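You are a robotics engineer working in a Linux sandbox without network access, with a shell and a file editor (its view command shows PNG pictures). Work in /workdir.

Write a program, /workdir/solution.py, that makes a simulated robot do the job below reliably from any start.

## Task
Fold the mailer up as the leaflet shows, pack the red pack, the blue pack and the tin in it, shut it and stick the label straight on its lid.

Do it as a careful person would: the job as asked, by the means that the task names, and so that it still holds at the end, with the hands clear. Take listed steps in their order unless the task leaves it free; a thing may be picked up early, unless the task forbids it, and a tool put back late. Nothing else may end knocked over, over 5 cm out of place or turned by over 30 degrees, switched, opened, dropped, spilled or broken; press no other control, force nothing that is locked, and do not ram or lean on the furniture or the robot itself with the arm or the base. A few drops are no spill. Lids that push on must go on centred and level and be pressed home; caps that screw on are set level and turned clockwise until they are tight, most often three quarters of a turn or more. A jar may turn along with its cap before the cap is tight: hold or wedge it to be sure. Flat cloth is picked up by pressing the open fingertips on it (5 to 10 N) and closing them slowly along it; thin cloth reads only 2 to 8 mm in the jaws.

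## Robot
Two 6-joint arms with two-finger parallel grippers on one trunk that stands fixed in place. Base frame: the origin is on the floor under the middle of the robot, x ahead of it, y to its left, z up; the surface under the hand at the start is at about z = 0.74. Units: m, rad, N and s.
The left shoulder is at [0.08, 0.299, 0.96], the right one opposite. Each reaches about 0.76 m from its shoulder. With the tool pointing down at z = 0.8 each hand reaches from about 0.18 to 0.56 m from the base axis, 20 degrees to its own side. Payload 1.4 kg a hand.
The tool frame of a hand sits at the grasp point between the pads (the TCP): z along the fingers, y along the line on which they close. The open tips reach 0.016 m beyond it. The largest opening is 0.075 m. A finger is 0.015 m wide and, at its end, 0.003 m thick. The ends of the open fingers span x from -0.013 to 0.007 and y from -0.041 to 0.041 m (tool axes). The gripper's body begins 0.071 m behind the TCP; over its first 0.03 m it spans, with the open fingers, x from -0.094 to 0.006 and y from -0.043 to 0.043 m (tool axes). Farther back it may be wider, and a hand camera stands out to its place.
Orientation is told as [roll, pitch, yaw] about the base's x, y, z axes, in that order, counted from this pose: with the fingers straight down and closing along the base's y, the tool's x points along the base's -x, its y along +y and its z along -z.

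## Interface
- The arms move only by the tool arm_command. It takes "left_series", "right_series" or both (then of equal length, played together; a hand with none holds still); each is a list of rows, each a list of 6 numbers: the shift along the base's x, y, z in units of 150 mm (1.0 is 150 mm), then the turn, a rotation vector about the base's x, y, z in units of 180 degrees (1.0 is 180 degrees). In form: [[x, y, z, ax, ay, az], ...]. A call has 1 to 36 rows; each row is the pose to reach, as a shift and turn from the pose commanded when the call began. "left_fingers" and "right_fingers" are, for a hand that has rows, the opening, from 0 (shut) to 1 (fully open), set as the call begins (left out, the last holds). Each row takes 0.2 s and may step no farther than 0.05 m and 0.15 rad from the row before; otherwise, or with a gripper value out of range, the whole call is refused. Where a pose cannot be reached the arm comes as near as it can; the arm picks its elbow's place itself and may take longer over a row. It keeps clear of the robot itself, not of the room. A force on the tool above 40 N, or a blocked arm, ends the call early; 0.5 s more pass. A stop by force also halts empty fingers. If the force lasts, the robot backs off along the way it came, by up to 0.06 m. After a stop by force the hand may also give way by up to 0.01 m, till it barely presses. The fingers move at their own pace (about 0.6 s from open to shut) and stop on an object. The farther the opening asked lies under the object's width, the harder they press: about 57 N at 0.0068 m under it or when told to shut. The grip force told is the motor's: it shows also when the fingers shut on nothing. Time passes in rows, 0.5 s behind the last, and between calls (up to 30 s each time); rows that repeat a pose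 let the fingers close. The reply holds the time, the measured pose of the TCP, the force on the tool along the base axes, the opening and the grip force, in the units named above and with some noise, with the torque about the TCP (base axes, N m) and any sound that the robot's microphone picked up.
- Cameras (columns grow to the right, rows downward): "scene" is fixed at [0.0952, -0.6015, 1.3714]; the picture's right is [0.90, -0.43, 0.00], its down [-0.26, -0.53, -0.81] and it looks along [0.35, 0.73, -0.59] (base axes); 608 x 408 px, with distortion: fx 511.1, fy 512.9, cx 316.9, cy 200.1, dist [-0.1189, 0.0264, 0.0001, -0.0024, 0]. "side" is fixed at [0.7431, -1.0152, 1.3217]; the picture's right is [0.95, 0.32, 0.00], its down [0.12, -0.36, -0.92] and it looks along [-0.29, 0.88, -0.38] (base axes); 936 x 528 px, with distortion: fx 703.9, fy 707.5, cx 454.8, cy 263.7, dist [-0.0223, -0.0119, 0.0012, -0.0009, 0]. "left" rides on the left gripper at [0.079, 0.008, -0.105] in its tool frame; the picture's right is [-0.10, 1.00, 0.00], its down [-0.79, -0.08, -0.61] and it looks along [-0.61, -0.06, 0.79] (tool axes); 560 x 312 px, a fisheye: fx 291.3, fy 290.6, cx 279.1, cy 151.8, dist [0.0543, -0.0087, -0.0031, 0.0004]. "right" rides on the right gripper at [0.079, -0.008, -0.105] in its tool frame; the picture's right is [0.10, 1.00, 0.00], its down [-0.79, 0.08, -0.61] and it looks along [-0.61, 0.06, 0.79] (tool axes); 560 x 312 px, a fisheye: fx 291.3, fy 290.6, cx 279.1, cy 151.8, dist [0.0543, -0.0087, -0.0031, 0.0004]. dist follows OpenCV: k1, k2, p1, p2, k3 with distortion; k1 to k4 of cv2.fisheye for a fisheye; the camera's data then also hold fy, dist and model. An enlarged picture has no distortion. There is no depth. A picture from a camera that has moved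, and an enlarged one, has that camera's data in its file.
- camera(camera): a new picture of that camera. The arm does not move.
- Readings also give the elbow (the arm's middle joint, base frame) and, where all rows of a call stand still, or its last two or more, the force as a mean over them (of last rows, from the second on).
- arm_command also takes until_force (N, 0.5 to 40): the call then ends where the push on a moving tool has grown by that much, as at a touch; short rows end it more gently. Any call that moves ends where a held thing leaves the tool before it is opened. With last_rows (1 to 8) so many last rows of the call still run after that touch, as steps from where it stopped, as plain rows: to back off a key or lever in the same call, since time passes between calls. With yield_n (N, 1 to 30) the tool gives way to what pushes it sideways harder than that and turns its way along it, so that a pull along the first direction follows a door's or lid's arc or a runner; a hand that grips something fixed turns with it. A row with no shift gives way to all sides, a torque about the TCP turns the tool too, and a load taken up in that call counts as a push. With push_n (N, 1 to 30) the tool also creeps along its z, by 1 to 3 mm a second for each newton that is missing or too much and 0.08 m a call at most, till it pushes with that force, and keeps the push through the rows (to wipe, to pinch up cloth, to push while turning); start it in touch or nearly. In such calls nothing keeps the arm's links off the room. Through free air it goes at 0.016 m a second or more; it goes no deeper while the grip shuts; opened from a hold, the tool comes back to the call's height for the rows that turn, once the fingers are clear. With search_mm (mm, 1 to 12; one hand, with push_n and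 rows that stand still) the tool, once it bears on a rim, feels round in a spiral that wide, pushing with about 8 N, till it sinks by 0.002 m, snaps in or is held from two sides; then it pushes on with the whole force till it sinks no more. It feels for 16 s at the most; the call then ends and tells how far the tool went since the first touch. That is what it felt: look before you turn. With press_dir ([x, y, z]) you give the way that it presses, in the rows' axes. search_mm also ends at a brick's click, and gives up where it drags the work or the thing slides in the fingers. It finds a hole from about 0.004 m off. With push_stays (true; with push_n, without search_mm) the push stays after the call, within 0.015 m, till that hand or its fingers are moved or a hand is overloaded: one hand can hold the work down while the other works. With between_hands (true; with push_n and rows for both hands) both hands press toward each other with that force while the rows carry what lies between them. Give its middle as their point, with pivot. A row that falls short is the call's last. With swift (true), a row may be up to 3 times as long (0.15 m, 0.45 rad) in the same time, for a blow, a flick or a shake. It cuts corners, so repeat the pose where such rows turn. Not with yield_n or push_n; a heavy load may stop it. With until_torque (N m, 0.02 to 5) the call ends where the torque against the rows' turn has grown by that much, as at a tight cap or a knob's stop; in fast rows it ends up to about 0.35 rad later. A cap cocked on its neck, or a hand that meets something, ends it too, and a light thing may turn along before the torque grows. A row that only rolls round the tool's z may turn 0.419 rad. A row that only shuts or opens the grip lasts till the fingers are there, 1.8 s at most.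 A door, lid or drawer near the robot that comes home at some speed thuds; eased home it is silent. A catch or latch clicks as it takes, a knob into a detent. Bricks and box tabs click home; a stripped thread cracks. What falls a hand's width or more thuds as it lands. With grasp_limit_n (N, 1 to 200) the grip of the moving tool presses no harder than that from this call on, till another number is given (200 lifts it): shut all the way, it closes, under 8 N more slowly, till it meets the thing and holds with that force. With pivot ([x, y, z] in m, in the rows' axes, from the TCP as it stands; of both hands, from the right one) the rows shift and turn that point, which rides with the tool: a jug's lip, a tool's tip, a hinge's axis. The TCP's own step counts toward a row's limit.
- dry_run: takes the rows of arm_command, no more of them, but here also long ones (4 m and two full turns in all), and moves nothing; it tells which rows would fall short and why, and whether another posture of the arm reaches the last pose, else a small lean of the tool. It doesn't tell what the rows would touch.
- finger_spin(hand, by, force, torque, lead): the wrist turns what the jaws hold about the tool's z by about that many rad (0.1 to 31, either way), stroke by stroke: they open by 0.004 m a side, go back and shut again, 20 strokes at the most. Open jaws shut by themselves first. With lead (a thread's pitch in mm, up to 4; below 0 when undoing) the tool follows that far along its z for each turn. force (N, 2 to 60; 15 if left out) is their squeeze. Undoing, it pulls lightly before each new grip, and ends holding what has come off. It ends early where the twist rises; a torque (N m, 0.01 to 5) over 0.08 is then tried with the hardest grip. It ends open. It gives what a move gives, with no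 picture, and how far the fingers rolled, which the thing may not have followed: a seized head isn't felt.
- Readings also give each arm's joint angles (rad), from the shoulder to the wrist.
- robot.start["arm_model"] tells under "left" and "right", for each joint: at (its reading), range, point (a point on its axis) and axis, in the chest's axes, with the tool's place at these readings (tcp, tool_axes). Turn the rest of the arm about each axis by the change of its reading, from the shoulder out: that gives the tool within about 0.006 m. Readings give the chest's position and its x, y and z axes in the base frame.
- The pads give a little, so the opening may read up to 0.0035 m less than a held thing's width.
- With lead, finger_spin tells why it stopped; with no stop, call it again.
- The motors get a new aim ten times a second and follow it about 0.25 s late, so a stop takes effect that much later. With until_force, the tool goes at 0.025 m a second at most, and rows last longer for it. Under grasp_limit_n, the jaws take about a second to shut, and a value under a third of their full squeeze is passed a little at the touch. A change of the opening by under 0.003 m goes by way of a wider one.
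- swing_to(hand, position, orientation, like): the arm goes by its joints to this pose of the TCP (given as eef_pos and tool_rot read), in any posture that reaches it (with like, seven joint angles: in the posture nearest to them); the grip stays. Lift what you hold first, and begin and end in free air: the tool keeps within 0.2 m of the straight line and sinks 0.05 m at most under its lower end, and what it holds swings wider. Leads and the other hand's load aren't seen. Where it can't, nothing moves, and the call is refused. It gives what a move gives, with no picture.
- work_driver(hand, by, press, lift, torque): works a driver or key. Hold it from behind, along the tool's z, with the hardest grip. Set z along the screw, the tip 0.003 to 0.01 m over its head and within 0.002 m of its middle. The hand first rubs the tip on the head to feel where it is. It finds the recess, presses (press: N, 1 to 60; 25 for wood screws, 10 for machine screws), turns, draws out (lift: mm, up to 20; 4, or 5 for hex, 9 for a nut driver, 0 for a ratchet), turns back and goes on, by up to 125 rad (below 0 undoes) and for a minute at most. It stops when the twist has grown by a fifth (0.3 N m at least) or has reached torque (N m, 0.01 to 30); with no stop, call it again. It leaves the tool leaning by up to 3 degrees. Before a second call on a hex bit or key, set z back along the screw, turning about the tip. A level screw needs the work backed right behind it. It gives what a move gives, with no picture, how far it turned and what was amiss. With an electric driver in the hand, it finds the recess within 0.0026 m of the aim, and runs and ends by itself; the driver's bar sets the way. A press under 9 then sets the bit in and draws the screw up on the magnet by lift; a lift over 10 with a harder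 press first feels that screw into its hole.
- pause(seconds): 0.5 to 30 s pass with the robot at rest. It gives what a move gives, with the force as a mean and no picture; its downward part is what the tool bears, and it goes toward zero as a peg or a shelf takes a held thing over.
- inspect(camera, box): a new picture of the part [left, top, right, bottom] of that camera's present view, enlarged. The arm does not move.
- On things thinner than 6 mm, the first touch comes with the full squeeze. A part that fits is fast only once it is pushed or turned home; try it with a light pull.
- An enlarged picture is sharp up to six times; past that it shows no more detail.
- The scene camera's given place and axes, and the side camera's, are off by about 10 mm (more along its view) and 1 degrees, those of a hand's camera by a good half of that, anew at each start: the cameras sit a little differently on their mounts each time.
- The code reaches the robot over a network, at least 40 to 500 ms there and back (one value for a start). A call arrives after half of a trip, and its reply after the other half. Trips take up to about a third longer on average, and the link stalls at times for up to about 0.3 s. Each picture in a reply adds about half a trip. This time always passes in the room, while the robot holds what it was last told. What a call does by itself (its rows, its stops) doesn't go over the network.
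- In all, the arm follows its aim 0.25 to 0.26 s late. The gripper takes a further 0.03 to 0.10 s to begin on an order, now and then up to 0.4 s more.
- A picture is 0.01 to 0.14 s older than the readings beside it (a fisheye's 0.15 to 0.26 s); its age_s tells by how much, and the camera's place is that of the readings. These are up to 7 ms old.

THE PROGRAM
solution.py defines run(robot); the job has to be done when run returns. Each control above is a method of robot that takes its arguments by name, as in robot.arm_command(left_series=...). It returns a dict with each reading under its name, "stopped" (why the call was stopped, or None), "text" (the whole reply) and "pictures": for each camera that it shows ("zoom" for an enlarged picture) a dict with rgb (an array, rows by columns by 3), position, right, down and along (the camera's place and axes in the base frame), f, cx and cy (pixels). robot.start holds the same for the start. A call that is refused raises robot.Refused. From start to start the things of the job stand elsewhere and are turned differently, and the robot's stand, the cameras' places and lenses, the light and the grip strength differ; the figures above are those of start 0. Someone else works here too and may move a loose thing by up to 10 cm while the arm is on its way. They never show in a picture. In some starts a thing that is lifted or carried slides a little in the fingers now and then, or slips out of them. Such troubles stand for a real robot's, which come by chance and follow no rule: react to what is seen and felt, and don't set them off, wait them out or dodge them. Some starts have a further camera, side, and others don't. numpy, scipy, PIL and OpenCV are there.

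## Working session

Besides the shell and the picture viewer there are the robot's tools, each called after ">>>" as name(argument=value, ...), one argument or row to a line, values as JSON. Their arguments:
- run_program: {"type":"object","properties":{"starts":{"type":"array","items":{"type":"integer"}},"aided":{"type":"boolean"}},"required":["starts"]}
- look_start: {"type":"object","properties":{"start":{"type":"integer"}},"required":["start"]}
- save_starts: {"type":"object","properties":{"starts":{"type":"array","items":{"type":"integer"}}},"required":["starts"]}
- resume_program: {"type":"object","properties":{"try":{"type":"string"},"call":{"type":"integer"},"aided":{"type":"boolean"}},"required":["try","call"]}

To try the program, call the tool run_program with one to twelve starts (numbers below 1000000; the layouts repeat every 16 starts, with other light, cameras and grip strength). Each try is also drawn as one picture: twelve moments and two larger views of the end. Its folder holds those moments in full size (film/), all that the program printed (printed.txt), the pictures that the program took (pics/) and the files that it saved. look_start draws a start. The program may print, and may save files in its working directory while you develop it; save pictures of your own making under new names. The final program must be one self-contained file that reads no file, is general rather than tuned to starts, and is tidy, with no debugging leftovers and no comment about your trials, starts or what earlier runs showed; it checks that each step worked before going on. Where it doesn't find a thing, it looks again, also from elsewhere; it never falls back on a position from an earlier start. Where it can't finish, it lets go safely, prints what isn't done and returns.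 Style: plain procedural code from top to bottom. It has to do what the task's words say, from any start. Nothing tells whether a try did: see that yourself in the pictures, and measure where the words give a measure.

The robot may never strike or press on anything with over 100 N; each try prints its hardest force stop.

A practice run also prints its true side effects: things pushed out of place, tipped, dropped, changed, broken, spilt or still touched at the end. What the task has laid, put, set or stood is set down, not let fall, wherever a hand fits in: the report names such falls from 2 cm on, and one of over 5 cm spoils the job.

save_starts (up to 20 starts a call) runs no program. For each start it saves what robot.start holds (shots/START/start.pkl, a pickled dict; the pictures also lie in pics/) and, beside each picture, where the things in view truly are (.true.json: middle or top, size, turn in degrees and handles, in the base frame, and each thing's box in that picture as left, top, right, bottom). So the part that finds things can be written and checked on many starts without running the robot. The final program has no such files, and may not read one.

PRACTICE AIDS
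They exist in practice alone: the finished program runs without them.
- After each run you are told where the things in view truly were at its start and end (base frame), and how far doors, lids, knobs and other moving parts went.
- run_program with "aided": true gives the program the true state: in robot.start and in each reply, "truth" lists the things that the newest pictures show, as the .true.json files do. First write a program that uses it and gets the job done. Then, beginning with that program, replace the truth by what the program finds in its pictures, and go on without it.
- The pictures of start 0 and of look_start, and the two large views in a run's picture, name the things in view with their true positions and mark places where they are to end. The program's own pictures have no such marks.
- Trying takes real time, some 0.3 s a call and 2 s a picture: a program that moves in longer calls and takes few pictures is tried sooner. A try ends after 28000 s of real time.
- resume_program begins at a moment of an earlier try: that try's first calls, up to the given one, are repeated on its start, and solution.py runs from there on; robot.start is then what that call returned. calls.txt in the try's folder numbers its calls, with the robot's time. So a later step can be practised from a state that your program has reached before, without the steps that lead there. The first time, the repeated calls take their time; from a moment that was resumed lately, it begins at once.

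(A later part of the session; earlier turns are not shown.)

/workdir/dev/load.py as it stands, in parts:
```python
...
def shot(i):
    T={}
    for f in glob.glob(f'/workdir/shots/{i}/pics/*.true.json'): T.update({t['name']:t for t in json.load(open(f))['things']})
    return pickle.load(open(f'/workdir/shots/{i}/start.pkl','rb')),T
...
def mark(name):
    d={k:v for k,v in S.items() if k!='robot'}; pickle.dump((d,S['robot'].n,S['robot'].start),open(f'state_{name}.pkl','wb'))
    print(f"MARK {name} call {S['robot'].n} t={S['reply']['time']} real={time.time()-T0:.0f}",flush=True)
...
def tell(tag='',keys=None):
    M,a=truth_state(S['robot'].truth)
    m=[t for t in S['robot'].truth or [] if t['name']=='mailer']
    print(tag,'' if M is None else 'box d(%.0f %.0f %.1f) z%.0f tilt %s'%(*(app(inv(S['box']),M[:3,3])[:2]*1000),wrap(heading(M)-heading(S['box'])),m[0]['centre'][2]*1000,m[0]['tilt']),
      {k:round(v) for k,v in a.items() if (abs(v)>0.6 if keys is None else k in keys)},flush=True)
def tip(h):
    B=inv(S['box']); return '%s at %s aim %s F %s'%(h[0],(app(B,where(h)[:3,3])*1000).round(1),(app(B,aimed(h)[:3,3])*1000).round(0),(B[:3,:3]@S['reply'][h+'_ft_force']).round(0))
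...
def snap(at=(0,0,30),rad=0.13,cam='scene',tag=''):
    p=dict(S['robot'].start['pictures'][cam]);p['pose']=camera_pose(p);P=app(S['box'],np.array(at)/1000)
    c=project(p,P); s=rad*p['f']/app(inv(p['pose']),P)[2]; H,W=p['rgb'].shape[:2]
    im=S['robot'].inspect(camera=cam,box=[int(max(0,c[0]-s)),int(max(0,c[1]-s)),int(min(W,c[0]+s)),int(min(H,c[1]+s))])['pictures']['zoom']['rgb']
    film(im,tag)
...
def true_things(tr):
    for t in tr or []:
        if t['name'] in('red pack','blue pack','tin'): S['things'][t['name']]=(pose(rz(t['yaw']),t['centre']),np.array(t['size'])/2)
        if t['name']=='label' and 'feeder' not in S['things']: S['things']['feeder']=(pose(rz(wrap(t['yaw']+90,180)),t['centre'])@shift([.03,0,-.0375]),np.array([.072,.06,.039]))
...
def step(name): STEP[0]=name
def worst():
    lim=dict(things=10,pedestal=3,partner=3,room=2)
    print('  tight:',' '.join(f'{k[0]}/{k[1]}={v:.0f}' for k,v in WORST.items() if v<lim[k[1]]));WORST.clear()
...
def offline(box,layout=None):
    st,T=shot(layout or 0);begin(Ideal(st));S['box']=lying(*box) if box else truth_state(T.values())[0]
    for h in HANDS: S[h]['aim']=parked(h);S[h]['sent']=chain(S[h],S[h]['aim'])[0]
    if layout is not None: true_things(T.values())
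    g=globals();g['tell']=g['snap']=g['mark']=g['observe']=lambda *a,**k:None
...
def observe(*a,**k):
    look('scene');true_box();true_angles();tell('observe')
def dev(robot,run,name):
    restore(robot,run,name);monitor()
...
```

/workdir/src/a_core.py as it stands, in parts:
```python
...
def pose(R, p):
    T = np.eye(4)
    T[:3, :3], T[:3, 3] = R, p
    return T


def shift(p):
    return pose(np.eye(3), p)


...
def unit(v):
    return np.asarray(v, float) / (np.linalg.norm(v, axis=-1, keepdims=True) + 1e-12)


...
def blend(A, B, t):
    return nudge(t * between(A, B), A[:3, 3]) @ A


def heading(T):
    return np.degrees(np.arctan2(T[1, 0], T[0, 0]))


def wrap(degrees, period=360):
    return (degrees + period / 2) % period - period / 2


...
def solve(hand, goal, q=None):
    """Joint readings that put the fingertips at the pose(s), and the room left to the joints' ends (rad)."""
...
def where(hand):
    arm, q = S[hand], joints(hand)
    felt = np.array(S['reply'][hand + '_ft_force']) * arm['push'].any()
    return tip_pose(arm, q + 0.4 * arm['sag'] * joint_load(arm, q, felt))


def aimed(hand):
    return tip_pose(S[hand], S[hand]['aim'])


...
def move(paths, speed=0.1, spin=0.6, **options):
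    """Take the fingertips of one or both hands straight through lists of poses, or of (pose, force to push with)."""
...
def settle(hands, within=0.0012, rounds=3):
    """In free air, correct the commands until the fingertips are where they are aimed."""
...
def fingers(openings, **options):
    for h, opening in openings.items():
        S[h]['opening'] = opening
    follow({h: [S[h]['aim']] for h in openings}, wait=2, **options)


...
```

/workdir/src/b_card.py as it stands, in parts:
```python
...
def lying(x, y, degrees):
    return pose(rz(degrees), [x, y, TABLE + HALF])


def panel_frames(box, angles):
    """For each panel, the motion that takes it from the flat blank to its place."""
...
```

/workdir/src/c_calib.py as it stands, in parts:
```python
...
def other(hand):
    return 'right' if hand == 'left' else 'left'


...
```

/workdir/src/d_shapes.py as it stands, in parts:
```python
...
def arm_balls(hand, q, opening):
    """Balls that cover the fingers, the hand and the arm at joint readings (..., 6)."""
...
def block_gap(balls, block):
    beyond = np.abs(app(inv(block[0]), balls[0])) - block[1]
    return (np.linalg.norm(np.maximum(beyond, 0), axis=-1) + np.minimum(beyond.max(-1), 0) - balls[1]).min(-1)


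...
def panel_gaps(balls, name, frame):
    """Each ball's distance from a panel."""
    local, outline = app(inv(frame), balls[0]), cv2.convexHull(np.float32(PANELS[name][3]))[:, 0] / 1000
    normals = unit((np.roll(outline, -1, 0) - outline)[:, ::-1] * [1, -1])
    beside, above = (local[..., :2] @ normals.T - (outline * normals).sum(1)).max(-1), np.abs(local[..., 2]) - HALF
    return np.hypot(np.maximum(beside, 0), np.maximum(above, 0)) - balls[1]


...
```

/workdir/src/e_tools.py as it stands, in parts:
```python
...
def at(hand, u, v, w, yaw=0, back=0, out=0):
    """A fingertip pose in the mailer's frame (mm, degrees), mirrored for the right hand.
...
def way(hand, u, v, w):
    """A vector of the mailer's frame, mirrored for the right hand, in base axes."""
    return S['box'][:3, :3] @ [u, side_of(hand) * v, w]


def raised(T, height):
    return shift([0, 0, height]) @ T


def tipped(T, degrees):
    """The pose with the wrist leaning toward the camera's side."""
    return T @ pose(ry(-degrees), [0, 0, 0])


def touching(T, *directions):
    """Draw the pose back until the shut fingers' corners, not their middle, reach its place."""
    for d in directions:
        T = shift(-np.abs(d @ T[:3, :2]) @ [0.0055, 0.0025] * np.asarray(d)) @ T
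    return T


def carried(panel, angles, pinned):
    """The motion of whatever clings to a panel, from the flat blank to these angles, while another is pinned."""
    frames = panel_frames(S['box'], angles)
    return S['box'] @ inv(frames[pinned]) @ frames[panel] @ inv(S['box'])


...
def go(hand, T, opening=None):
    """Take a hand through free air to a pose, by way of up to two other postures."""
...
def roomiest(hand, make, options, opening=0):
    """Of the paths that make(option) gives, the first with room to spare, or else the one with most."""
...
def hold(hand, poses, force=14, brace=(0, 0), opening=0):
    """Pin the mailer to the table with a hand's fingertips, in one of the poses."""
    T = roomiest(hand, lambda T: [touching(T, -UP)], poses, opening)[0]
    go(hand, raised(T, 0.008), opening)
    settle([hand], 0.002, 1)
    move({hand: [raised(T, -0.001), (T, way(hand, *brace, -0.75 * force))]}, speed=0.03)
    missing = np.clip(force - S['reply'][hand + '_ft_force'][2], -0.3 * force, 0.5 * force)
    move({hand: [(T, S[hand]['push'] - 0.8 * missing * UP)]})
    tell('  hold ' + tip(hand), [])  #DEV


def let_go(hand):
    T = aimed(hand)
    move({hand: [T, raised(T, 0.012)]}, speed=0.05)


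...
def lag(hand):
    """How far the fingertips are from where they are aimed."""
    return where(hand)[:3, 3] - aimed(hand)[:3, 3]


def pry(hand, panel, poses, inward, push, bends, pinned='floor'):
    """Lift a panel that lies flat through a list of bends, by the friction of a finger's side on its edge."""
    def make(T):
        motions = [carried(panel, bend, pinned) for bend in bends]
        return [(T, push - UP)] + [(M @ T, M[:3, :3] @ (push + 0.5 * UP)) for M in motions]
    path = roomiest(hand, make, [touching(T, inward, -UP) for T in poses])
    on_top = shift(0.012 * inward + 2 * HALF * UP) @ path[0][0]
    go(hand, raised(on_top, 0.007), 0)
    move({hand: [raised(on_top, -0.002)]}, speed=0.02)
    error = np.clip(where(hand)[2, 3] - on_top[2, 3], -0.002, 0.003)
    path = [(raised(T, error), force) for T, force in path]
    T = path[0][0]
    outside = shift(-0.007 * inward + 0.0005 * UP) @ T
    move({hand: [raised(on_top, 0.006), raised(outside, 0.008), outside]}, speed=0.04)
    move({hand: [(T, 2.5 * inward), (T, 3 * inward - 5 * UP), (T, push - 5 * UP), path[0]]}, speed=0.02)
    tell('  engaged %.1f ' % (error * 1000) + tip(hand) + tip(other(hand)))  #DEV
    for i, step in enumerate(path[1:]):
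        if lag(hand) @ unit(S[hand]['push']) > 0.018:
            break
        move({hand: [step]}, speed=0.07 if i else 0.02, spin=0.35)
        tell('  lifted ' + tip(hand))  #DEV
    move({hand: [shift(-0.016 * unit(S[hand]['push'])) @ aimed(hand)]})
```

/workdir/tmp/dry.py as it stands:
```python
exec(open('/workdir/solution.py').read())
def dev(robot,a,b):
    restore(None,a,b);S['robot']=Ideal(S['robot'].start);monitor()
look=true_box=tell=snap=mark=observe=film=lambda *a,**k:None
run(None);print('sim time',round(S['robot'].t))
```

```bash
cd /workdir && cat > tmp/ear.py <<'E'
exec(open('/workdir/dev/load.py').read())
offline((.39,.04,0))
def grip(wall,psi,flip,hand='left'):
    s=1 if wall=='back' else -1
    a=np.array([s,0,0.]);b=np.array([0,1.,0]);p=np.radians(psi)
    h=a*np.cos(p)+b*np.sin(p);x=(b*np.cos(p)-a*np.sin(p))*(1 if flip else -1);z=-h
    c=np.array([s*.083,.118,0])-.003*h
    return pose(np.c_[x,np.cross(z,x),z],c)
B=np.arange(0,151,15);Es=np.arange(0,106,15)
for wall in('back','front'):
  for flip in(0,1):
    print(wall,'flip',flip,' rows eps 0..105, cols beta 0..150; psi=0,20,35,50,65,80')
    lines=['']*len(Es)
    for psi in(0,20,35,50,65,80):
        for i,e in enumerate(Es):
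            for b in B:
                ang={wall:b,wall+' ear L':e};F=panel_frames(S['box'],ang);T=F[wall+' ear L']@grip(wall,psi,flip)
                q,r=max((solve('left',T,np.array([.3,.5,1.7,.6,1.57,k])) for k in(-1.2,1.2)),key=lambda t:t[1])
                bl=arm_balls('left',q,.003);n=(bl[0][56:-10],bl[1][56:-10])
                tb=(bl[0][:-10,2]-bl[1][:-10]).min()-TABLE;m=min(panel_gaps(n,k,F[k]).min() for k in PANELS);pd=block_gap(n,PEDESTAL)-.015
                R=S['left']['range'];j=np.minimum(q-R[:,0],R[:,1]-q).argmin()
                lines[i]+=' ' if (b>92 and e>0) else 't' if tb<.002 else 'm' if m<0 else str(j+1) if r<0 else 'p' if pd<0 else '.'
            lines[i]+=' | '
    print('\n'.join(lines))
E
python3 tmp/ear.py
```

```text
back flip 0  rows eps 0..105, cols beta 0..150; psi=0,20,35,50,65,80
ttttmmmmmmm | ttttmmmmmmm | tttt......t | ttttttttttt | ttttttttttt | ttttttttttt | 
ttttmmm     | ttttmmm     | ttt....     | tt4...t     | ttttttt     | ttttttt     | 
ttttmmm     | tttmmmm     | tt46666     | t66666t     | 6666ttt     | 66ttttt     | 
ttttmmm     | tttmmmm     | tt66666     | t66666t     | 66666tt     | 666tttt     | 
ttttmmm     | ttt6666     | tt66666     | t66666t     | 66666tt     | 6666ttt     | 
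tttt666     | tt46666     | tt66666     | t66666t     | 66666tt     | 66666tt     | 
ttttmmm     | ttt6666     | tt66666     | t66666t     | 66666tt     | 66666tt     | 
ttttmmm     | ttt6mmm     | tt66666     | t66666t     | 466666t     | 66666tt     | 
back flip 1  rows eps 0..105, cols beta 0..150; psi=0,20,35,50,65,80
tttttmmmmmm | ttttmmmmmmm | ttttmmmmmmm | ttttmmmmmmm | ttttttttttt | ttttttttttt | 
tttttmm     | ttttmmm     | ttttmmm     | tttmmmm     | tt4..tt     | ttttttt     | 
tttttmm     | ttttmmm     | tttmmmm     | ttmmmmm     | t4....t     | ....ttt     | 
tttttmm     | ttttmmm     | tttmmmm     | ttmmmmm     | t.....t     | .....tt     | 
tttttmm     | ttttmmm     | tttmmmm     | tt.....     | t.....t     | .....tt     | 
tttttmm     | ttttmmm     | tttmmmm     | tt.....     | t.....t     | .....tt     | 
tttttmm     | ttttmmm     | tttmmmm     | tt.....     | t.....t     | .....tt     | 
tttttmm     | ttttmmm     | tttmmmm     | tt4....     | tt....t     | t....tt     | 
front flip 0  rows eps 0..105, cols beta 0..150; psi=0,20,35,50,65,80
ttt6.....4t | tttp......4 | tttp......t | ttttttttttt | ttttttttttt | ttttttttttt | 
tt4....     | ttt....     | 4t4....     | tt....t     | ttttttt     | ttttttt     | 
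tt4....     | ttp....     | t4p....     | tp....t     | ....ttt     | ..mtttt     | 
ttp....     | ttp....     | tp.....     | pp....t     | p....tt     | ....ttt     | 
ttp....     | tpp....     | 4p.....     | pp....t     | p....tt     | ....ttt     | 
ttp....     | t.p....     | pp.....     | pp....t     | p....4t     | ....4tt     | 
ttp....     | t.p....     | pp....4     | pp....t     | p....tt     | ....ttt     | 
ttp....     | t.p....     | pp....4     | pp...4t     | p...4tt     | ...4ttt     | 
front flip 1  rows eps 0..105, cols beta 0..150; psi=0,20,35,50,65,80
ttpp.....4t | tttp......t | t4t4......t | ttt4......4 | ttttttttttt | ttttttttttt | 
ttpp...     | tt4p...     | t4tp...     | tt4....     | t4666tt     | ttttttt     | 
tttp...     | ttp....     | tt3....     | ttp..66     | t66666t     | ttttttt     | 
tttp...     | ttp....     | t4p..66     | t666666     | 666666t     | 66666tt     | 
tttp...     | ttp..66     | t666666     | 4666666     | 666666t     | 666666t     | 
ttt6666     | tt66666     | t666666     | 6666666     | 666666t     | 66666tt     | 
ttt6666     | tt66666     | t666666     | 6666666     | 666666t     | 66666tt     | 
ttt6666     | tt66666     | t666666     | 6666664     | 666664t     | 66664tt     | 
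```

```bash
cd /workdir && cp src/f_fold.py bak/f_fold_planW.py && cat >> src/e_tools.py <<'E'


def gripping(hand, panel, angles, spot, direction, camera=1):
    """Jaws astride a panel with their ends at a spot of the flat blank and the wrist in a direction from there."""
    wrist = way(hand, *rz(direction)[:, 0])
    beside = camera * way(hand, *rz(direction)[:, 1])
    flat = pose(np.c_[beside, np.cross(beside, wrist), -wrist], at(hand, *spot, 0)[:3, 3])
    return carried(panel, {**S['angles'], **angles}, 'floor') @ flat


def drawn_back(T, distance):
    return T @ shift([0, 0, -distance])


def brace(hand, u, v):
    """Change the sideways force of a hand that pins the mailer."""
    move({hand: [(aimed(hand), way(hand, u, v, S[hand]['push'][2]))]})
E
cat > src/f_fold.py <<'E'
# ---------------------------------------------------------------- folding the tray

def letter(hand):
    return hand[0].upper()


def hold_floor(hand, u=-8, brace=(0, 0)):
    hold(hand, [at(hand, u, 45, 1.5, 0, back, out) for back, out in ((-25, 15), (-25, 25))], 18, brace)


def raise_wall(hand, wall):
    """A wall is too short a lever for its stiff crease, so it is turned by one of its ears, in two grips."""
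    ear, end = f'{wall} ear {letter(hand)}', 1 if wall == 'back' else -1

    def grip(wall_angle, ear_angle, slant, camera=1):
        return gripping(hand, ear, {wall: wall_angle, ear: ear_angle}, (end * 81, 117), 90 - end * (90 - slant), camera)
    step(wall + ' pry')  #DEV
    hold_floor(other(hand), brace=(0, -4))
    pry(hand, ear, [at(hand, end * 78, 143.8, -1.5, 0, back, 7) for back in (-20, -10)], way(hand, 0, -1, 0),
        way(hand, 0, -8, 0), [{ear: a} for a in (4, 20, 42)])
    tell('  pried')  #DEV
    step(wall + ' first')  #DEV
    S['angles'][ear] = 14
    slant, far = (72, 80) if wall == 'back' else (70, 58)
    T = grip(0, 45, slant)
    go(hand, raised(shift(way(hand, 0, 0.04, 0)) @ T, 0.002), 0.028)
    settle([hand])
    move({hand: [T]}, speed=0.04)
    tell('  under ' + tip(hand))  #DEV
    fingers({hand: 0})
    brace(other(hand), 0, 0)
    tell('  shut %.1f ' % (S['reply'][hand + '_width'] * 1000) + tip(hand))  #DEV
    move({hand: [(grip(a, 50, slant), -3 * UP) for a in np.linspace(0, far, 7)]}, wait=12)
    tell('  turned ' + tip(hand))  #DEV
    rest = 0.57 * far
    move({hand: [grip(a, 35, slant) for a in np.linspace(far, rest, 4)[1:]]})
    fingers({hand: 0.03})
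    move({hand: [drawn_back(aimed(hand), 0.045)]})
    tell('  released')  #DEV
    S['angles'].update({wall: rest, ear: 25})
    step(wall + ' second')  #DEV
    slant, camera = (31, -1) if wall == 'back' else (25, 1)
    first = 20 if wall == 'back' else 50
    T = grip(rest, first, slant, camera)
    go(hand, drawn_back(T, 0.05), 0.04)
    move({hand: [T]}, speed=0.06)
    fingers({hand: 0})
    tell('  shut %.1f ' % (S['reply'][hand + '_width'] * 1000) + tip(hand))  #DEV
    move({hand: [(grip(a, b, slant, camera), -3 * UP) for a, b in np.linspace((rest, first), (85, 0), 5)]})
    tell('  upright ' + tip(hand))  #DEV
    S['angles'].update({wall: 85, ear: 0})
    let_go(other(hand))
    go(other(hand), at(other(hand), -30, 230, 150, 0, -20, 15))
    step(wall + ' over')  #DEV
    move({hand: [(grip(a, 0, slant, camera), -5 * UP) for a in np.linspace(85, 147, 6)]}, wait=15)
    tell('  over ' + tip(hand))  #DEV
    snap()  #DEV
    move({hand: [grip(a, 0, slant, camera) for a in np.linspace(147, 88, 6)[1:]]})
    fingers({hand: 0.025})
    move({hand: [drawn_back(aimed(hand), 0.05)]})
    S['angles'].update({wall: 88, ear: 12})


def slide(hand, goal):
    step('slide')  #DEV
    hold(hand, [at(hand, -8, 0, 1.5, 0, back) for back in (-25, -30)], 14, opening=0.075)
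    motion = goal @ inv(S['box'])
    grip, T = inv(where(hand)) @ S['box'], motion @ aimed(hand)
    drag = S[hand]['push'] + 6 * unit(T[:3, 3] - aimed(hand)[:3, 3])
    move({hand: [(aimed(hand), drag), (T, drag)]}, speed=0.06, spin=0.4)
    for _ in range(3):
        tell('  slid ' + tip(hand))  #DEV
        if np.linalg.norm(lag(hand)) < 0.008:
            break
        move({hand: [(T, S[hand]['push'] - lag(hand) * [200, 200, 0])]})
    S['box'] = where(hand) @ grip
    move({hand: [(where(hand), -3 * UP)]})
    let_go(hand)
E
cat > solution.py <<'E'
exec(open('/workdir/dev/load.py').read())
def run(robot):
    dev(robot,'007_start12','cal');true_things(shot(12)[1].values());S['angles']={}
    try:
        observe();raise_wall('left','back');observe();mark('back')
        slide('right',lying(.41,.06,12));observe();mark('slid')
        raise_wall('left','front');observe();snap();mark('front')
    except Trouble as e: print('TROUBLE',e);snap()
    worst()
E
sed -i "s/        tell('  lifted ' + tip(hand))  #DEV/        tell('  lifted ' + tip(hand)) if i == len(path) - 2 else None  #DEV/; s/tip(hand) + tip(other(hand)))  #DEV/tip(hand), [])  #DEV/" src/e_tools.py
python3 tmp/dry.py
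```

```text
TROUBLE the left hand cannot reach [0.39 0.17 0.77]
  tight: back first/things=-4 back first/pedestal=-33 back first/room=0 back second/room=0
sim time 48
```

```bash
cd /workdir && cat > tmp/ear2.py <<'E'
exec(open('/workdir/dev/load.py').read())
offline((.39,.04,0))
def grip(wall,b,e,slant,cam=1):
    end=1 if wall=='back' else -1
    return gripping('left',wall+' ear L',{wall:b,wall+' ear L':e},(end*81,117),90-end*(90-slant),cam)
def test(T):
    q,r=solve('left',T);bl=arm_balls('left',q,.003);n=(bl[0][56:-10],bl[1][56:-10])
    tb=(bl[0][:-10,2]-bl[1][:-10]).min()-TABLE;pd=block_gap(n,PEDESTAL)-.018
    R=S['left']['range'];j=np.minimum(q-R[:,0],R[:,1]-q).argmin()
    return 't' if tb<.002 else str(j+1) if r<0.02 else 'p' if pd<0 else '.'
C=[[('back',0,45,72),('back',65,50,72),('back',80,50,72),('back',80,35,66)],[('back',45,20,31,-1),('back',45,10,31,-1),('back',52,0,28,-1),('back',140,0,31,-1),('back',147,0,28,-1)],
   [('front',0,45,80),('front',0,45,70),('front',58,50,70)],[('front',33,50,25),('front',40,30,25),('front',140,0,25),('front',147,0,25)]]
print('cols yaw -25 -10 5 20')
for x in(.3,.34,.38,.42,.46):
  for y in(-.08,.02,.12):
    l=''
    for a in(-25,-10,5,20):
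        S['box']=lying(x,y,a);l+=' '.join(''.join(test(grip(*c)) for c in cs) for cs in C)+' | '
    print('%.2f %5.2f'%(x,y),l)
E
python3 tmp/ear2.py
```

```text
cols yaw -25 -10 5 20
0.30 -0.08 t.tt ttt.t ... pp4t | ..tt 6...t pp. pp.4 | ..tt 66.4t pp. pp6. | ..tt 6666t pp. 666t | 
0.30  0.02 t.tt 4tt.t ... pp44 | ..tt ....t pp. 33.. | ..tt 6..4t p3. 33.. | .ptt 66.tt 34. 66.. | 
0.30  0.12 t.tt 4tt.t ... pp44 | ..tt .44.t pp. 3p.4 | ..tt ...pt pp. 33.. | .3tt ...t4 34. 3t.. | 
0.34 -0.08 t.tt ttt.t ..4 ..tt | t.tt 6tt.t pp. pp44 | ..tt 66.pt pp. pp.. | ..tt 6666t pp. 6666 | 
0.34  0.02 t.tt ttt.t ... ..4t | 4.tt .44.t pp. pp.4 | ..tt 6..4t pp. p3.. | ..tt 66.tt 33. p6.. | 
0.34  0.12 t.tt ttt.t ..4 ..4t | 4.tt 444.t pp. pp44 | ..tt ...pt pp. 33.. | ..tt 6..tt 33. 34.. | 
0.38 -0.08 t.tt ttt.t ..t ..tt | t.tt ttt.t ... ..4t | ..tt 66..t pp. pp.. | ..tt 6666t pp. p666 | 
0.38  0.02 t.tt ttt.t ..4 ..tt | t.tt 4tt.t ... ..4t | ..tt 6...t pp. pp.. | ..tt 66.4t pp. pp.. | 
0.38  0.12 t.tt ttt.t ..4 ..tt | t.tt 4tt.t ... ..4t | ..tt .44.t pp. pp.4 | ..tt 6..4t p3. 33.. | 
0.42 -0.08 t.tt ttt.t ..t ..tt | t.tt ttt.t ... ..tt | t.tt 64t.t ... ...4 | ..tt 6666t pp. .666 | 
0.42  0.02 t.tt ttt.t ..t ..tt | t.tt ttt.t ... ..tt | t.tt 64t.t ... ...4 | ..tt 66.pt pp. .... | 
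0.42  0.12 t.tt ttt.t ..t ..tt | t.tt ttt.t ..4 ..tt | t.tt 4tt.t ... ..44 | ..tt 6..pt pp. .3.. | 
0.46 -0.08 t.tt ttt.t ..t ..tt | t.tt ttt.t ..t ..tt | t.tt ttt.t ... ..4t | ..tt 6666t ... ..66 | 
0.46  0.02 t.tt ttt.t ..t ..tt | t.tt ttt.t ..t ..tt | t.tt ttt.t ... ..4t | ..tt 66..t ... .... | 
0.46  0.12 t.tt ttt.t ..t ..tt | t.tt ttt.t ..t ..tt | t.tt ttt.t ... ..4t | ..tt 644.t ... ...4 | 
```

```bash
cd /workdir && cat > tmp/ear2.py <<'E'
exec(open('/workdir/dev/load.py').read())
offline((.39,.04,0))
def grip(wall,b,e,slant,cam=1):
    end=1 if wall=='back' else -1
    return gripping('left',wall+' ear L',{wall:b,wall+' ear L':e},(end*88,119),90-end*(90-slant),cam*end)
def test(T):
    loc=np.concatenate([FINGER,FINGER*[1,-1,1,1],PALM]);tb=(app(T,loc[:,:3]-TIP)[:,2]-loc[:,3]).min()-TABLE
    q,r=solve('left',T);bl=arm_balls('left',q,.003);n=(bl[0][56:-10],bl[1][56:-10])
    pd=block_gap(n,PEDESTAL)-.018
    R=S['left']['range'];j=np.minimum(q-R[:,0],R[:,1]-q).argmin()
    return 't' if tb<.0 else str(j+1) if r<0.02 else 'p' if pd<0 else '.'
C=[[(w,0,45,72),(w,60,50,72),(w,32,45,52),(w,90,0,52),(w,135,0,52),(w,147,0,52)] for w in('back','front')]+[[('front',0,45,75,-1),('front',52,50,75,-1),('front',35,50,25,-1),('front',145,0,25,-1)]]
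print('cols yaw -10 5 20 35 50')
for x in(.3,.34,.38,.42,.46):
  for y in(-.08,.02,.12):
    l=''
    for a in(-10,5,20,35,50):
        S['box']=lying(x,y,a);l+=' '.join(''.join(test(grip(*c)) for c in cs) for cs in C)+' | '
    print('%.2f %5.2f'%(x,y),l)
print(np.degrees(S['left']['range']).T)
E
python3 tmp/ear2.py
```

```text
cols yaw -10 5 20 35 50
0.30 -0.08 .....4 66p... p.p. | ....44 p.p... p.p. | .p..44 pppp.. p.66 | .p..pp ppppp4 p666 | pppppp pppp44 6666 | 
0.30  0.02 .....4 666..4 p.p. | ....44 463... 3.3. | .p..44 3pp3.. 4.6. | .3.344 ppp3pp 3p66 | ppp3pp p3pp44 6666 | 
0.30  0.12 ....66 6666.4 p.p4 | ....p4 466... p.3. | .p..44 4633.. 3.3. | .3..14 3p33.. 4p6p | p3p343 p3p33p 6366 | 
0.34 -0.08 4....4 66...4 p.p4 | ....p4 p.p... p.p. | ....44 p.p... p.66 | .p..pp ppppp. p.66 | .pp.pp ppppp4 6666 | 
0.34  0.02 4..... 666..4 p.p4 | ....44 463... p.p. | ....44 3.p... 3.p. | .p..44 ppp3.. 3.66 | .pp3pp pppp44 6666 | 
0.34  0.12 4...66 666644 p.p4 | .....4 666... p.3. | ....44 363... 3.3. | .3..44 3p33.. 4.6. | .3p344 p3p3pp 3p66 | 
0.38 -0.08 4.4... 666..4 ...4 | .....4 p6.... p.p. | ....p4 p.p... p.p6 | ....pp p.p... p.66 | ....pp p.ppp4 6666 | 
0.38  0.02 4.4... 666.44 ...4 | .....4 66.... p.p. | ....44 3.p... p.p. | ....44 p.p... p.66 | ....pp p.ppp4 pp66 | 
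0.38  0.12 4.4.66 666644 ...4 | .....p 666..4 p.p4 | ....44 463... p.3. | ....44 4.33.. 3.p. | .3..44 p.p3.. 3.66 | 
0.42 -0.08 4.4... 666.44 ...4 | 4..... p6.... ...4 | .....4 p..... p..6 | ....pp p.p... p.66 | ....pp p.p... p666 | 
0.42  0.02 4.4... 666.44 ...4 | 4....4 66...4 ...4 | ....p4 p6.... p... | ....44 p.p... p.66 | ....p4 p.p... p.66 | 
0.42  0.12 4.4.66 666644 .4.4 | 4..... 666.44 ...4 | ....p4 46.... p... | ....44 46p... 3... | ....44 p.p3.. 3.66 | 
0.46 -0.08 4.4... 666.44 .4.4 | 4.4... 66...4 ...4 | ...... p..... ...6 | .....p p..... p.66 | ....pp p..... p666 | 
0.46  0.02 4.4... 666.44 .4.4 | 4.4... 666..4 ...4 | .....4 p6.... .... | ....p4 p..... p..6 | ....pp p..... p.66 | 
0.46  0.12 4.4.66 666644 .4.4 | 4.4... 666.44 ...4 | .....4 66.... ...4 | ....44 p6.... p... | ....44 p..... p.66 | 
[[-148.  -88.    2.  -88.    2. -118.]
 [ 173.  118.  175.   88.  178.  118.]]
```

```bash
cd /workdir && python3 - <<'E'
s=open('src/f_fold.py').read()
s=s.replace("def grip(wall_angle, ear_angle, slant, camera=1):","def grip(wall_angle, ear_angle, slant):").replace("(end * 81, 117), 90 - end * (90 - slant), camera)","(end * 85, 119), 90 - end * (90 - slant))").replace(", slant, camera)",", slant)")
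s=s.replace("(72, 80) if wall == 'back' else (70, 58)","(72, 66) if wall == 'back' else (72, 58)").replace("    slant, camera = (31, -1) if wall == 'back' else (25, 1)\n    first = 20 if wall == 'back' else 50\n","    slant, first = (51, 40) if wall == 'back' else (25, 45)\n")
open('src/f_fold.py','w').write(s)
E
cat > solution.py <<'E'
exec(open('/workdir/dev/load.py').read())
def run(robot):
    dev(robot,'007_start12','cal');true_things(shot(12)[1].values());S['angles']={}
    try:
        observe();slide('right',lying(.35,.02,3));observe();raise_wall('left','back');observe();mark('back')
        slide('right',lying(.42,.04,10));observe();mark('slid')
        raise_wall('left','front');observe();snap();mark('front')
    except Trouble as e: print('TROUBLE',e);snap()
    worst()
E
python3 tmp/dry.py
```

```text
   roomiest back pry 6
TROUBLE the left hand cannot reach [0.38 0.14 0.76]
  tight: back pry/pedestal=-3 back pry/partner=2 back first/pedestal=0 back second/things=6 back second/pedestal=2
sim time 65
```

```bash
cd /workdir && cat > tmp/e3.py <<'E'
exec(open('/workdir/dev/load.py').read())
offline((.39,.04,0))
def grip(wall,b,e,slant):
    end=1 if wall=='back' else -1
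    return gripping('left',wall+' ear L',{wall:b,wall+' ear L':e},(end*85,119),90-end*(90-slant))
for b in[(.35,.02,3),(.35,.02,-10),(.3,.0,-15),(.38,.05,-3)]:
  S['box']=lying(*b)
  for sl in(42,51):
    q,r=solve('left',[grip('back',a,0,sl) for a in(120,135,147)]);print(b,sl,np.degrees(q[-1]).round(),np.degrees(r).round(),np.degrees(solve('left',[grip('back',0,45,72),grip('back',0,45,80),grip('back',37,40,sl)])[1]).round())
for b in[(.42,.04,10),(.42,.04,0),(.38,.02,-10),(.38,.02,5)]:
  S['box']=lying(*b)
  for sl in(15,25):
    q,r=solve('left',[grip('front',a,0,sl) for a in(120,135,147)]);print(b,sl,np.degrees(q[-1]).round(),np.degrees(r).round())
E
python3 tmp/e3.py
```

```text
(0.35, 0.02, 3) 42 [  24.   58.  164. -105.   72.  -75.] [ 22.  12. -35.] [23. 41. 23.]
(0.35, 0.02, 3) 51 [  16.   61.  163. -105.   56.  -78.] [ 22.   9. -41.] [23. 41. 39.]
(0.35, 0.02, -10) 42 [ 14.  50. 157. -86.  52. -87.] [32. 23.  2.] [-92.  15.  -1.]
(0.35, 0.02, -10) 51 [  8.  50. 153. -79.  38. -92.] [26. 26.  9.] [-92.  15.  19.]
(0.3, 0.0, -15) 42 [ 21.  53. 162. -94.  53. -86.] [29. 17. -6.] [ 3. 23. 10.]
(0.3, 0.0, -15) 51 [ 14.  53. 158. -87.  38. -91.] [27. 20.  1.] [ 3. 23. 25.]
(0.38, 0.05, -3) 42 [  9.  50. 157. -87.  53. -86.] [34. 22.  1.] [-89.  17.   0.]
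(0.38, 0.05, -3) 51 [  3.  51. 154. -82.  39. -90.] [28. 26.  6.] [-89.  17.  20.]
(0.42, 0.04, 10) 15 [ 5. 76. 61. 98. 63. 99.] [ 12.   8. -10.]
(0.42, 0.04, 10) 25 [ 2. 72. 71. 90. 55. 98.] [14. 15. -2.]
(0.42, 0.04, 0) 15 [  6.  95.  20. 105.  70.  94.] [ 19.  -5. -75.]
(0.42, 0.04, 0) 25 [  3.  85.  43. 105.  62.  92.] [ 23.   0. -36.]
(0.38, 0.02, -10) 15 [ 11.  97.  20. 105.  74.  91.] [ 17.  -6. -77.]
(0.38, 0.02, -10) 25 [  8.  87.  39. 105.  67.  89.] [ 19.  -2. -47.]
(0.38, 0.02, 5) 15 [ 9. 72. 69. 93. 64. 98.] [13. 12. -5.]
(0.38, 0.02, 5) 25 [ 5. 69. 78. 87. 56. 97.] [16. 17.  1.]
```

```bash
cd /workdir && sed -i "s/(72, 66) if wall/(77, 63) if wall/; s/85, 147, 6/85, 146, 6/; s/147, 88, 6/146, 88, 6/" src/f_fold.py && sed -i 's/lying(.35,.02,3)/lying(.345,.05,-7)/; s/lying(.42,.04,10)/lying(.41,.04,10)/' solution.py && python3 tmp/dry.py
```

```text
   roomiest back pry 6
   go right 3 -4
   roomiest front pry -23
  tight: slide/pedestal=-11 back pry/pedestal=-8 back first/pedestal=-5 back first/room=1 back second/things=1 back second/pedestal=-4 back over/things=-12 back over/pedestal=-7 front pry/pedestal=-13 front pry/partner=-24 front first/things=9 front first/pedestal=-26 front second/pedestal=-37 front over/things=-7 front over/room=0
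sim time 156
```

```bash
cd /workdir && python3 - <<'E'
s=open('src/f_fold.py').read()
s=s.replace("""def hold_floor(hand, u=-8, brace=(0, 0)):
    hold(hand, [at(hand, u, 45, 1.5, 0, back, out) for back, out in ((-25, 15), (-25, 25))], 18, brace)""","""def hold_floor(hand, u=0, brace=(0, 0)):
    hold(hand, [at(hand, u, 50, 1.5, -90, 0, out) for out in (20, 10)], 18, brace)""")
s=s.replace("at(hand, -8, 0, 1.5, 0, back) for back in (-25, -30)","at(hand, -22, 0, 1.5, 0, back) for back in (-15, -25)")
s=s.replace("for back in (-20, -10)], way","for back in (-15, -5, 5)], way").replace("drawn_back(T, 0.05)","drawn_back(T, 0.035)").replace("drawn_back(aimed(hand), 0.045)","drawn_back(aimed(hand), 0.035)").replace("(25, 45)\n","(28, 45)\n").replace("(72, 58)","(72, 60)")
open('src/f_fold.py','w').write(s)
E
sed -i 's/lying(.41,.04,10)/lying(.42,.03,10)/; s/^        observe();slide/        S["things"]["blue pack"][0][1,3]+=.055;observe();slide/' solution.py; python3 tmp/dry.py
```

```text
   roomiest back pry -16
   go right 3 -1
   roomiest front pry -42
  tight: slide/pedestal=-12 back pry/partner=-19 back first/room=1 back second/things=7 back over/things=-5 back over/pedestal=-7 front pry/partner=-45 front first/pedestal=-17 front first/partner=-8 front second/pedestal=-13 front over/room=0
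sim time 161
```

```bash
cd /workdir && sed -i 's/at(hand, u, 50, 1.5, -90, 0, out) for out in (20, 10)/at(hand, u, 75, 1.5, -90, 0, out) for out in (30, 20, 10)/; s/for back in (-15, -25)\], 14/for back in (-15, -8, -25)], 14/' src/f_fold.py; sed -i 's/lying(.345,.05,-7)/lying(.35,.035,-7)/; s/lying(.42,.03,10)/lying(.43,.03,10)/' solution.py; python3 tmp/dry.py
```

```text
   roomiest back pry 5
   go right 4 -1
   roomiest front pry -23
  tight: slide/pedestal=-15 back pry/partner=1 back first/room=0 back over/things=-0 back over/pedestal=-4 front pry/things=9 front pry/partner=-25 front first/things=3 front first/pedestal=-8 front second/things=3 front second/pedestal=-3 front over/things=4 front over/room=0
sim time 162
```

>>> resume_program(
  try="007_start12",
  call=52,
  aided=true,
)

```text
start 12: the program ran to its end; ended at 105 s after 7 calls; force stops 0; side effects: mailer is still touched; picture: runs/040_start12/film.png
truly, at the start (base frame, m): mailer middle [0.352, 0.043, 0.741], turned -74.0 degrees; red pack middle [0.355, 0.411, 0.751], turned -101.0 degrees; mailer inside top [0.356, 0.044, 0.743], turned -74.0 degrees; blue pack middle [0.44, 0.308, 0.751], turned 23.0 degrees; tin middle [0.558, 0.309, 0.75], turned 139.0 degrees; label middle [0.511, -0.24, 0.815], turned -55.0 degrees; mailer right front ear middle [0.304, -0.093, 0.741], turned to -0.0 degrees (shut 90.0, open 0.0); mailer front wall middle [0.27, 0.02, 0.741], turned to 0.0 degrees (shut 90.0, open 0.0); mailer right outer wall middle [0.387, -0.077, 0.741], turned to -0.0 degrees (shut 90.0, open 0.0); mailer right wall top middle [0.396, -0.108, 0.741], turned to 0.0 degrees (shut 90.0, open 0.0); mailer right inner wall middle [0.404, -0.139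, 0.741], turned to 0.0 degrees (shut 90.0, open 0.0); mailer left inner wall middle [0.3, 0.225, 0.741], turned to 0.0 degrees (shut 90.0, open 0.0); mailer left wall top middle [0.309, 0.194, 0.741], turned to 0.0 degrees (shut 90.0, open 0.0); mailer left front ear middle [0.239, 0.133, 0.741], turned to -0.0 degrees (shut 90.0, open 0.0); mailer left outer wall middle [0.318, 0.163, 0.741], turned to -0.0 degrees (shut 90.0, open 0.0); mailer right back ear middle [0.465, -0.046, 0.741], turned to 0.0 degrees (shut 90.0, open 0.0)
truly, at the end (base frame, m): mailer middle [0.352, 0.043, 0.741], turned -74.0 degrees; red pack middle [0.355, 0.411, 0.751], turned -101.0 degrees; mailer inside top [0.356, 0.044, 0.743], turned -74.0 degrees; blue pack middle [0.44, 0.308, 0.751], turned 23.0 degrees; tin middle [0.558, 0.309, 0.75], turned 139.0 degrees; label middle [0.511, -0.24, 0.815], turned -55.0 degrees; mailer front wall middle [0.27, 0.02, 0.741], turned to 0.0 degrees (shut 90.0, open 0.0); mailer back wall middle [0.434, 0.067, 0.741], turned to -0.0 degrees (shut 90.0, open 0.0); mailer left outer wall middle [0.318, 0.163, 0.741], turned to 0.0 degrees (shut 90.0, open 0.0); mailer right outer wall middle [0.387, -0.077, 0.741], turned to 0.0 degrees (shut 90.0, open 0.0); mailer left front ear middle [0.239, 0.133, 0.741], turned to 0.0 degrees (shut 90.0, open 0.0); mailer right front ear middle [0.304, -0.093, 0.742], turned to 0.0 degrees (shut 90.0, open 0.0); mailer left wall top middle [0.309, 0.194, 0.742], turned to -0.0 degrees (shut 90.0, open 0.0); mailer right wall top middle [0.396, -0.108, 0.742], turned to -0.0 degrees (shut 90.0, open 0.0); mailer left back ear middle [0.401, 0.179, 0.741], turned to 0.0 degrees (shut 90.0, open 0.0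); mailer right back ear middle [0.465, -0.046, 0.742], turned to 0.0 degrees (shut 90.0, open 0.0)
truly, parts that move: mailer right front ear turns from 90 (shut) to 0 (open) degrees: -0 at the start, -0 to -0 on the way, 0 at the end; mailer front wall turns from 90 (shut) to 0 (open) degrees: 0 at the start, 0 to 0 on the way, 0 at the end; mailer right outer wall turns from 90 (shut) to 0 (open) degrees: -0 at the start, -0 to -0 on the way, 0 at the end; mailer right wall top turns from 90 (shut) to 0 (open) degrees: 0 at the start, 0 to 0 on the way, -0 at the end; mailer right inner wall turns from 90 (shut) to 0 (open) degrees: 0 at the start, 0 to 0 on the way, 0 at the end; mailer left inner wall turns from 90 (shut) to 0 (open) degrees: 0 at the start, 0 to 0 on the way, 0 at the end; mailer left wall top turns from 90 (shut) to 0 (open) degrees: 0 at the start, 0 to 0 on the way, -0 at the end; mailer left front ear turns from 90 (shut) to 0 (open) degrees: -0 at the start, -0 to -0 on the way, 0 at the end
observe box d(-2 3 0.6) z741 tilt 0 {}
  hold r at [-22.    1.3   3.8] aim [-22.  -0.   3.] F [ 1. -0. 16.] box d(-2 3 0.7) z741 tilt 0 {}
   [call 58] {'right hand out of reach, approached as far as the arm can': "row 2 (row 2: the arm would meet the robot's body; short by 0.004 m and 0.017 rad)"}
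TROUBLE the arm stopped (right hand out of reach, approached as far as the arm can: row 2 (row 2: the arm would meet the robot's body; short by 0.004 m and 0.017 rad))
  tight: slide/pedestal=-15
```

```bash
cd /workdir && ./last 60 | cut -c1-200
```

```text
/workdir/runs/040_start12/ 00:55
observe box d(-2 3 0.6) z741 tilt 0 {}
  hold r at [-22.    1.3   3.8] aim [-22.  -0.   3.] F [ 1. -0. 16.] box d(-2 3 0.7) z741 tilt 0 {}
   [call 58] {'right hand out of reach, approached as far as the arm can': "row 2 (row 2: the arm would meet the robot's body; short by 0.004 m and 0.017 rad)"}
TROUBLE the arm stopped (right hand out of reach, approached as far as the arm can: row 2 (row 2: the arm would meet the robot's body; short by 0.004 m and 0.017 rad))
  tight: slide/pedestal=-15
```

```bash
cd /workdir && python3 - <<'E'
s=open('src/f_fold.py').read()
s=s.replace("""    hold(hand, [at(hand, -22, 0, 1.5, 0, back) for back in (-15, -8, -25)], 14, opening=0.075)
    motion = goal @ inv(S['box'])
""","""    motion = goal @ inv(S['box'])
    path = roomiest(hand, lambda T: [(T, -14 * UP), (motion @ T, -14 * UP)],
                    [tipped(at(hand, -16, 0, 1.5, yaw), 10) for yaw in (-90, 0)], 0.07)
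    hold(hand, [path[0][0]], 14, opening=0.07)
""")
open('src/f_fold.py','w').write(s)
s=open('src/e_tools.py').read()
s=s.replace("T = roomiest(hand, lambda T: [touching(T, -UP)], poses, opening)[0]","T = roomiest(hand, lambda T: [(touching(T, -UP), -force * UP)], poses, opening)[0][0]")
open('src/e_tools.py','w').write(s)
E
python3 tmp/dry.py
```

```text
   roomiest back pry 5
   roomiest front pry -47
  tight: back pry/partner=1 back first/room=0 back over/things=-1 back over/pedestal=-3 front pry/partner=-50 front first/pedestal=-7 front first/partner=-16 front second/pedestal=-3 front over/things=4 front over/room=0
sim time 158
```

>>> resume_program(
  try="007_start12",
  call=52,
  aided=true,
)

```text
start 12: the program ran to its end; ended at 175 s after 41 calls; force stops 0; side effects: mailer left back ear is still touched; mailer left dust is still touched; picture: runs/041_start12/film.png
truly, at the start (base frame, m): mailer middle [0.352, 0.043, 0.741], turned -74.0 degrees; red pack middle [0.355, 0.411, 0.751], turned -101.0 degrees; mailer inside top [0.356, 0.044, 0.743], turned -74.0 degrees; blue pack middle [0.44, 0.308, 0.751], turned 23.0 degrees; tin middle [0.558, 0.309, 0.75], turned 139.0 degrees; label middle [0.511, -0.24, 0.815], turned -55.0 degrees; mailer right front ear middle [0.304, -0.093, 0.741], turned to -0.0 degrees (shut 90.0, open 0.0); mailer front wall middle [0.27, 0.02, 0.741], turned to 0.0 degrees (shut 90.0, open 0.0); mailer right outer wall middle [0.387, -0.077, 0.741], turned to -0.0 degrees (shut 90.0, open 0.0); mailer right wall top middle [0.396, -0.108, 0.741], turned to 0.0 degrees (shut 90.0, open 0.0); mailer right inner wall middle [0.404, -0.139, 0.741], turned to 0.0 degrees (shut 90.0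, open 0.0); mailer left inner wall middle [0.3, 0.225, 0.741], turned to 0.0 degrees (shut 90.0, open 0.0); mailer left wall top middle [0.309, 0.194, 0.741], turned to 0.0 degrees (shut 90.0, open 0.0); mailer left front ear middle [0.239, 0.133, 0.741], turned to -0.0 degrees (shut 90.0, open 0.0); mailer left outer wall middle [0.318, 0.163, 0.741], turned to -0.0 degrees (shut 90.0, open 0.0); mailer right back ear middle [0.465, -0.046, 0.741], turned to 0.0 degrees (shut 90.0, open 0.0)
truly, at the end (base frame, m): mailer middle [0.346, 0.045, 0.743], turned -76.0 degrees; red pack middle [0.355, 0.411, 0.751], turned -101.0 degrees; mailer inside top [0.35, 0.046, 0.744], turned -76.0 degrees; blue pack middle [0.446, 0.364, 0.751], turned 26.0 degrees; tin middle [0.558, 0.309, 0.75], turned 139.0 degrees; label middle [0.511, -0.24, 0.815], turned -55.0 degrees; mailer left back ear middle [0.375, 0.172, 0.772], turned to 2.4 degrees (shut 90.0, open 0.0); mailer left outer wall middle [0.316, 0.166, 0.744], turned to 0.1 degrees (shut 90.0, open 0.0); mailer left wall top middle [0.309, 0.198, 0.744], turned to -0.0 degrees (shut 90.0, open 0.0); mailer left lid wing middle [0.404, 0.166, 0.853], turned to -15.1 degrees (shut 90.0, open 0.0); mailer left inner wall middle [0.301, 0.228, 0.745], turned to -0.0 degrees (shut 90.0, open 0.0); mailer back wall middle [0.404, 0.059, 0.772], turned to 83.5 degrees (shut 90.0, open 0.0); mailer left front ear middle [0.236, 0.139, 0.744], turned to 0.0 degrees (shut 90.0, open 0.0); mailer lid middle [0.424, 0.062, 0.853], turned to -10.9 degrees (shut 90.0, open 0.0); mailer right inner wall middle [0.391, -0.139, 0.742], turned to -0.0 degrees (shut 90.0, open 0.0); mailer right lid wing middle [0.449, -0.04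, 0.852], turned to 0.1 degrees (shut 90.0, open 0.0)
truly, parts that move: mailer right front ear turns from 90 (shut) to 0 (open) degrees: -0 at the start, -0 to 0.8 on the way, 0.8 at the end; mailer front wall turns from 90 (shut) to 0 (open) degrees: 0 at the start, 0 to 0 on the way, 0 at the end; mailer right outer wall turns from 90 (shut) to 0 (open) degrees: -0 at the start, -0 to 1.1 on the way, 1 at the end; mailer right wall top turns from 90 (shut) to 0 (open) degrees: 0 at the start, 0 to 0 on the way, -0 at the end; mailer right inner wall turns from 90 (shut) to 0 (open) degrees: 0 at the start, 0 to 0 on the way, -0 at the end; mailer left inner wall turns from 90 (shut) to 0 (open) degrees: 0 at the start, 0 to 0 on the way, -0 at the end; mailer left wall top turns from 90 (shut) to 0 (open) degrees: 0 at the start, 0 to 0 on the way, -0 at the end; mailer left front ear turns from 90 (shut) to 0 (open) degrees: -0 at the start, -0 to -0 on the way, 0 at the end
observe box d(-2 3 0.6) z741 tilt 0 {}
  hold r at [-16.6   1.5   3.3] aim [-16.  -0.   2.] F [ 1.  1. 13.] box d(-2 3 0.7) z741 tilt 0 {}
  slid r at [-28.6   7.9   3.4] aim [-21.   2.   2.] F [ 5. -1. 12.] box d(-7 6 -0.3) z741 tilt 0 {}
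  slid r at [-29.3   6.8   3. ] aim [-21.   2.   2.] F [ 2. -2. 14.] box d(-7 6 -0.3) z741 tilt 0 {}
  slid r at [-28.9   4.9   2.7] aim [-21.   2.   2.] F [-0. -1. 11.] box d(-7 6 -0.3) z741 tilt 0 {}
observe box d(-2 3 0.6) z741 tilt 0 {}
  hold r at [  0.  -71.3   5. ] aim [ -0. -75.   4.] F [ 1. -4. 18.] box d(-2 3 0.6) z741 tilt 0 {}
  engaged 0.5 l at [ 77.5 145.    0.8] aim [ 78. 146.  -0.] F [-0.  8.  1.] box d(-1 4 0.6) z741 tilt 0 {}
  lifted l at [ 78.  129.2  38.1] aim [ 78. 133.  36.] F [-0.  7.  3.] box d(-2 3 0.3) z741 tilt 0 {'back ear L': 45}
  pried box d(-1 4 0.3) z741 tilt 0 {'back ear L': 18}
  under l at [ 83.1 113.7  17.2] aim [ 85. 111.  19.] F [-2.  0.  0.] box d(-1 4 0.6) z741 tilt 0 {'back ear L': 26}
  shut 2.1 l at [ 83.2 110.7  19.5] aim [ 85. 111.  19.] F [-2.  1.  2.] box d(-1 4 0.6) z741 tilt 0 {'back ear L': 44}
  turned l at [ 50.5 109.4  35.4] aim [ 51. 110.  35.] F [0. 1. 7.] box d(-1 4 0.6) z741 tilt 0 {'back': 63, 'back ear L': 50}
  released box d(-1 4 0.6) z741 tilt 0 {'back ear L': 26}
  shut 2.1 l at [ 68.5 112.1  29.1] aim [ 70. 113.  30.] F [2. 1. 3.] box d(-0 4 -0.6) z741 tilt 0 {'back ear L': 41, 'wing L': -2}
  upright l at [ 62.1 119.1  26.7] aim [ 59. 119.  28.] F [ 3. -1. -2.] box d(-0 4 -0.6) z743 tilt 1 {'back': 83, 'back ear L': 2, 'wing L': -15, 'front ear R': 1, 'outer R': 1}
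TROUBLE the left hand cannot reach [0.35 0.17 0.76]
  tight:
```

```bash
cd /workdir && python3 - <<'E'
s=open('src/f_fold.py').read()
s=s[:s.index("def slide(")]+'''def slide(goal):
    """Drag the mailer over the table under a fingertip of each hand."""
    step('slide')  #DEV
    box = S['box']
    level = box if S['angles'].get('back', 0) > 20 else lying(*box[:2, 3], -wrap(heading(goal) - heading(box)) / 2)
    motions, paths = [blend(box, goal, t) @ inv(box) for t in np.linspace(0, 1, 5)], {}
    for h in HANDS:
        stances = [at(h, 0, 76, 1.5, -90, 0, 27), at(h, -20, 76, 1.5, 0, -15, 15), at(h, -20, 76, 1.5, -30, -15, 25)]
        path = roomiest(h, lambda T: [M @ level @ inv(box) @ T for M in motions], stances)
        hold(h, path[:1], 8)
        paths[h] = [M @ aimed(h) for M in motions]
    drags = {h: S[h]['push'] + 3 * unit(paths[h][-1][:3, 3] - paths[h][0][:3, 3]) for h in HANDS}
    move({h: [(T, drags[h]) for T in paths[h]] for h in HANDS}, speed=0.06, spin=0.5)
    for _ in range(3):
        tell('  slid ' + tip('left') + tip('right'), [])  #DEV
        if max(np.linalg.norm(lag(h)[:2]) for h in HANDS) < 0.006:
            break
        move({h: [(aimed(h), S[h]['push'] - lag(h) * [200, 200, 0])] for h in HANDS})
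    S['box'] = goal
    move({h: [(where(h), -2 * UP), raised(where(h), 0.015)] for h in HANDS})
'''
open('src/f_fold.py','w').write(s)
E
sed -i "s/slide('right',/slide(/g" solution.py; sed -i "s/look('scene');true_box();true_angles();tell('observe')/look('scene');tell('observe');true_box();true_angles()/" dev/load.py; python3 tmp/dry.py
```

```text
   roomiest back pry 5
   roomiest slide 0
   go right 4 0
   roomiest front pry -47
  tight: slide/pedestal=-3 back pry/partner=1 back first/room=0 back over/things=-0 back over/pedestal=-4 front pry/partner=-50 front first/pedestal=-6 front first/partner=-16 front second/pedestal=-2 front over/things=4 front over/room=0
sim time 165
```

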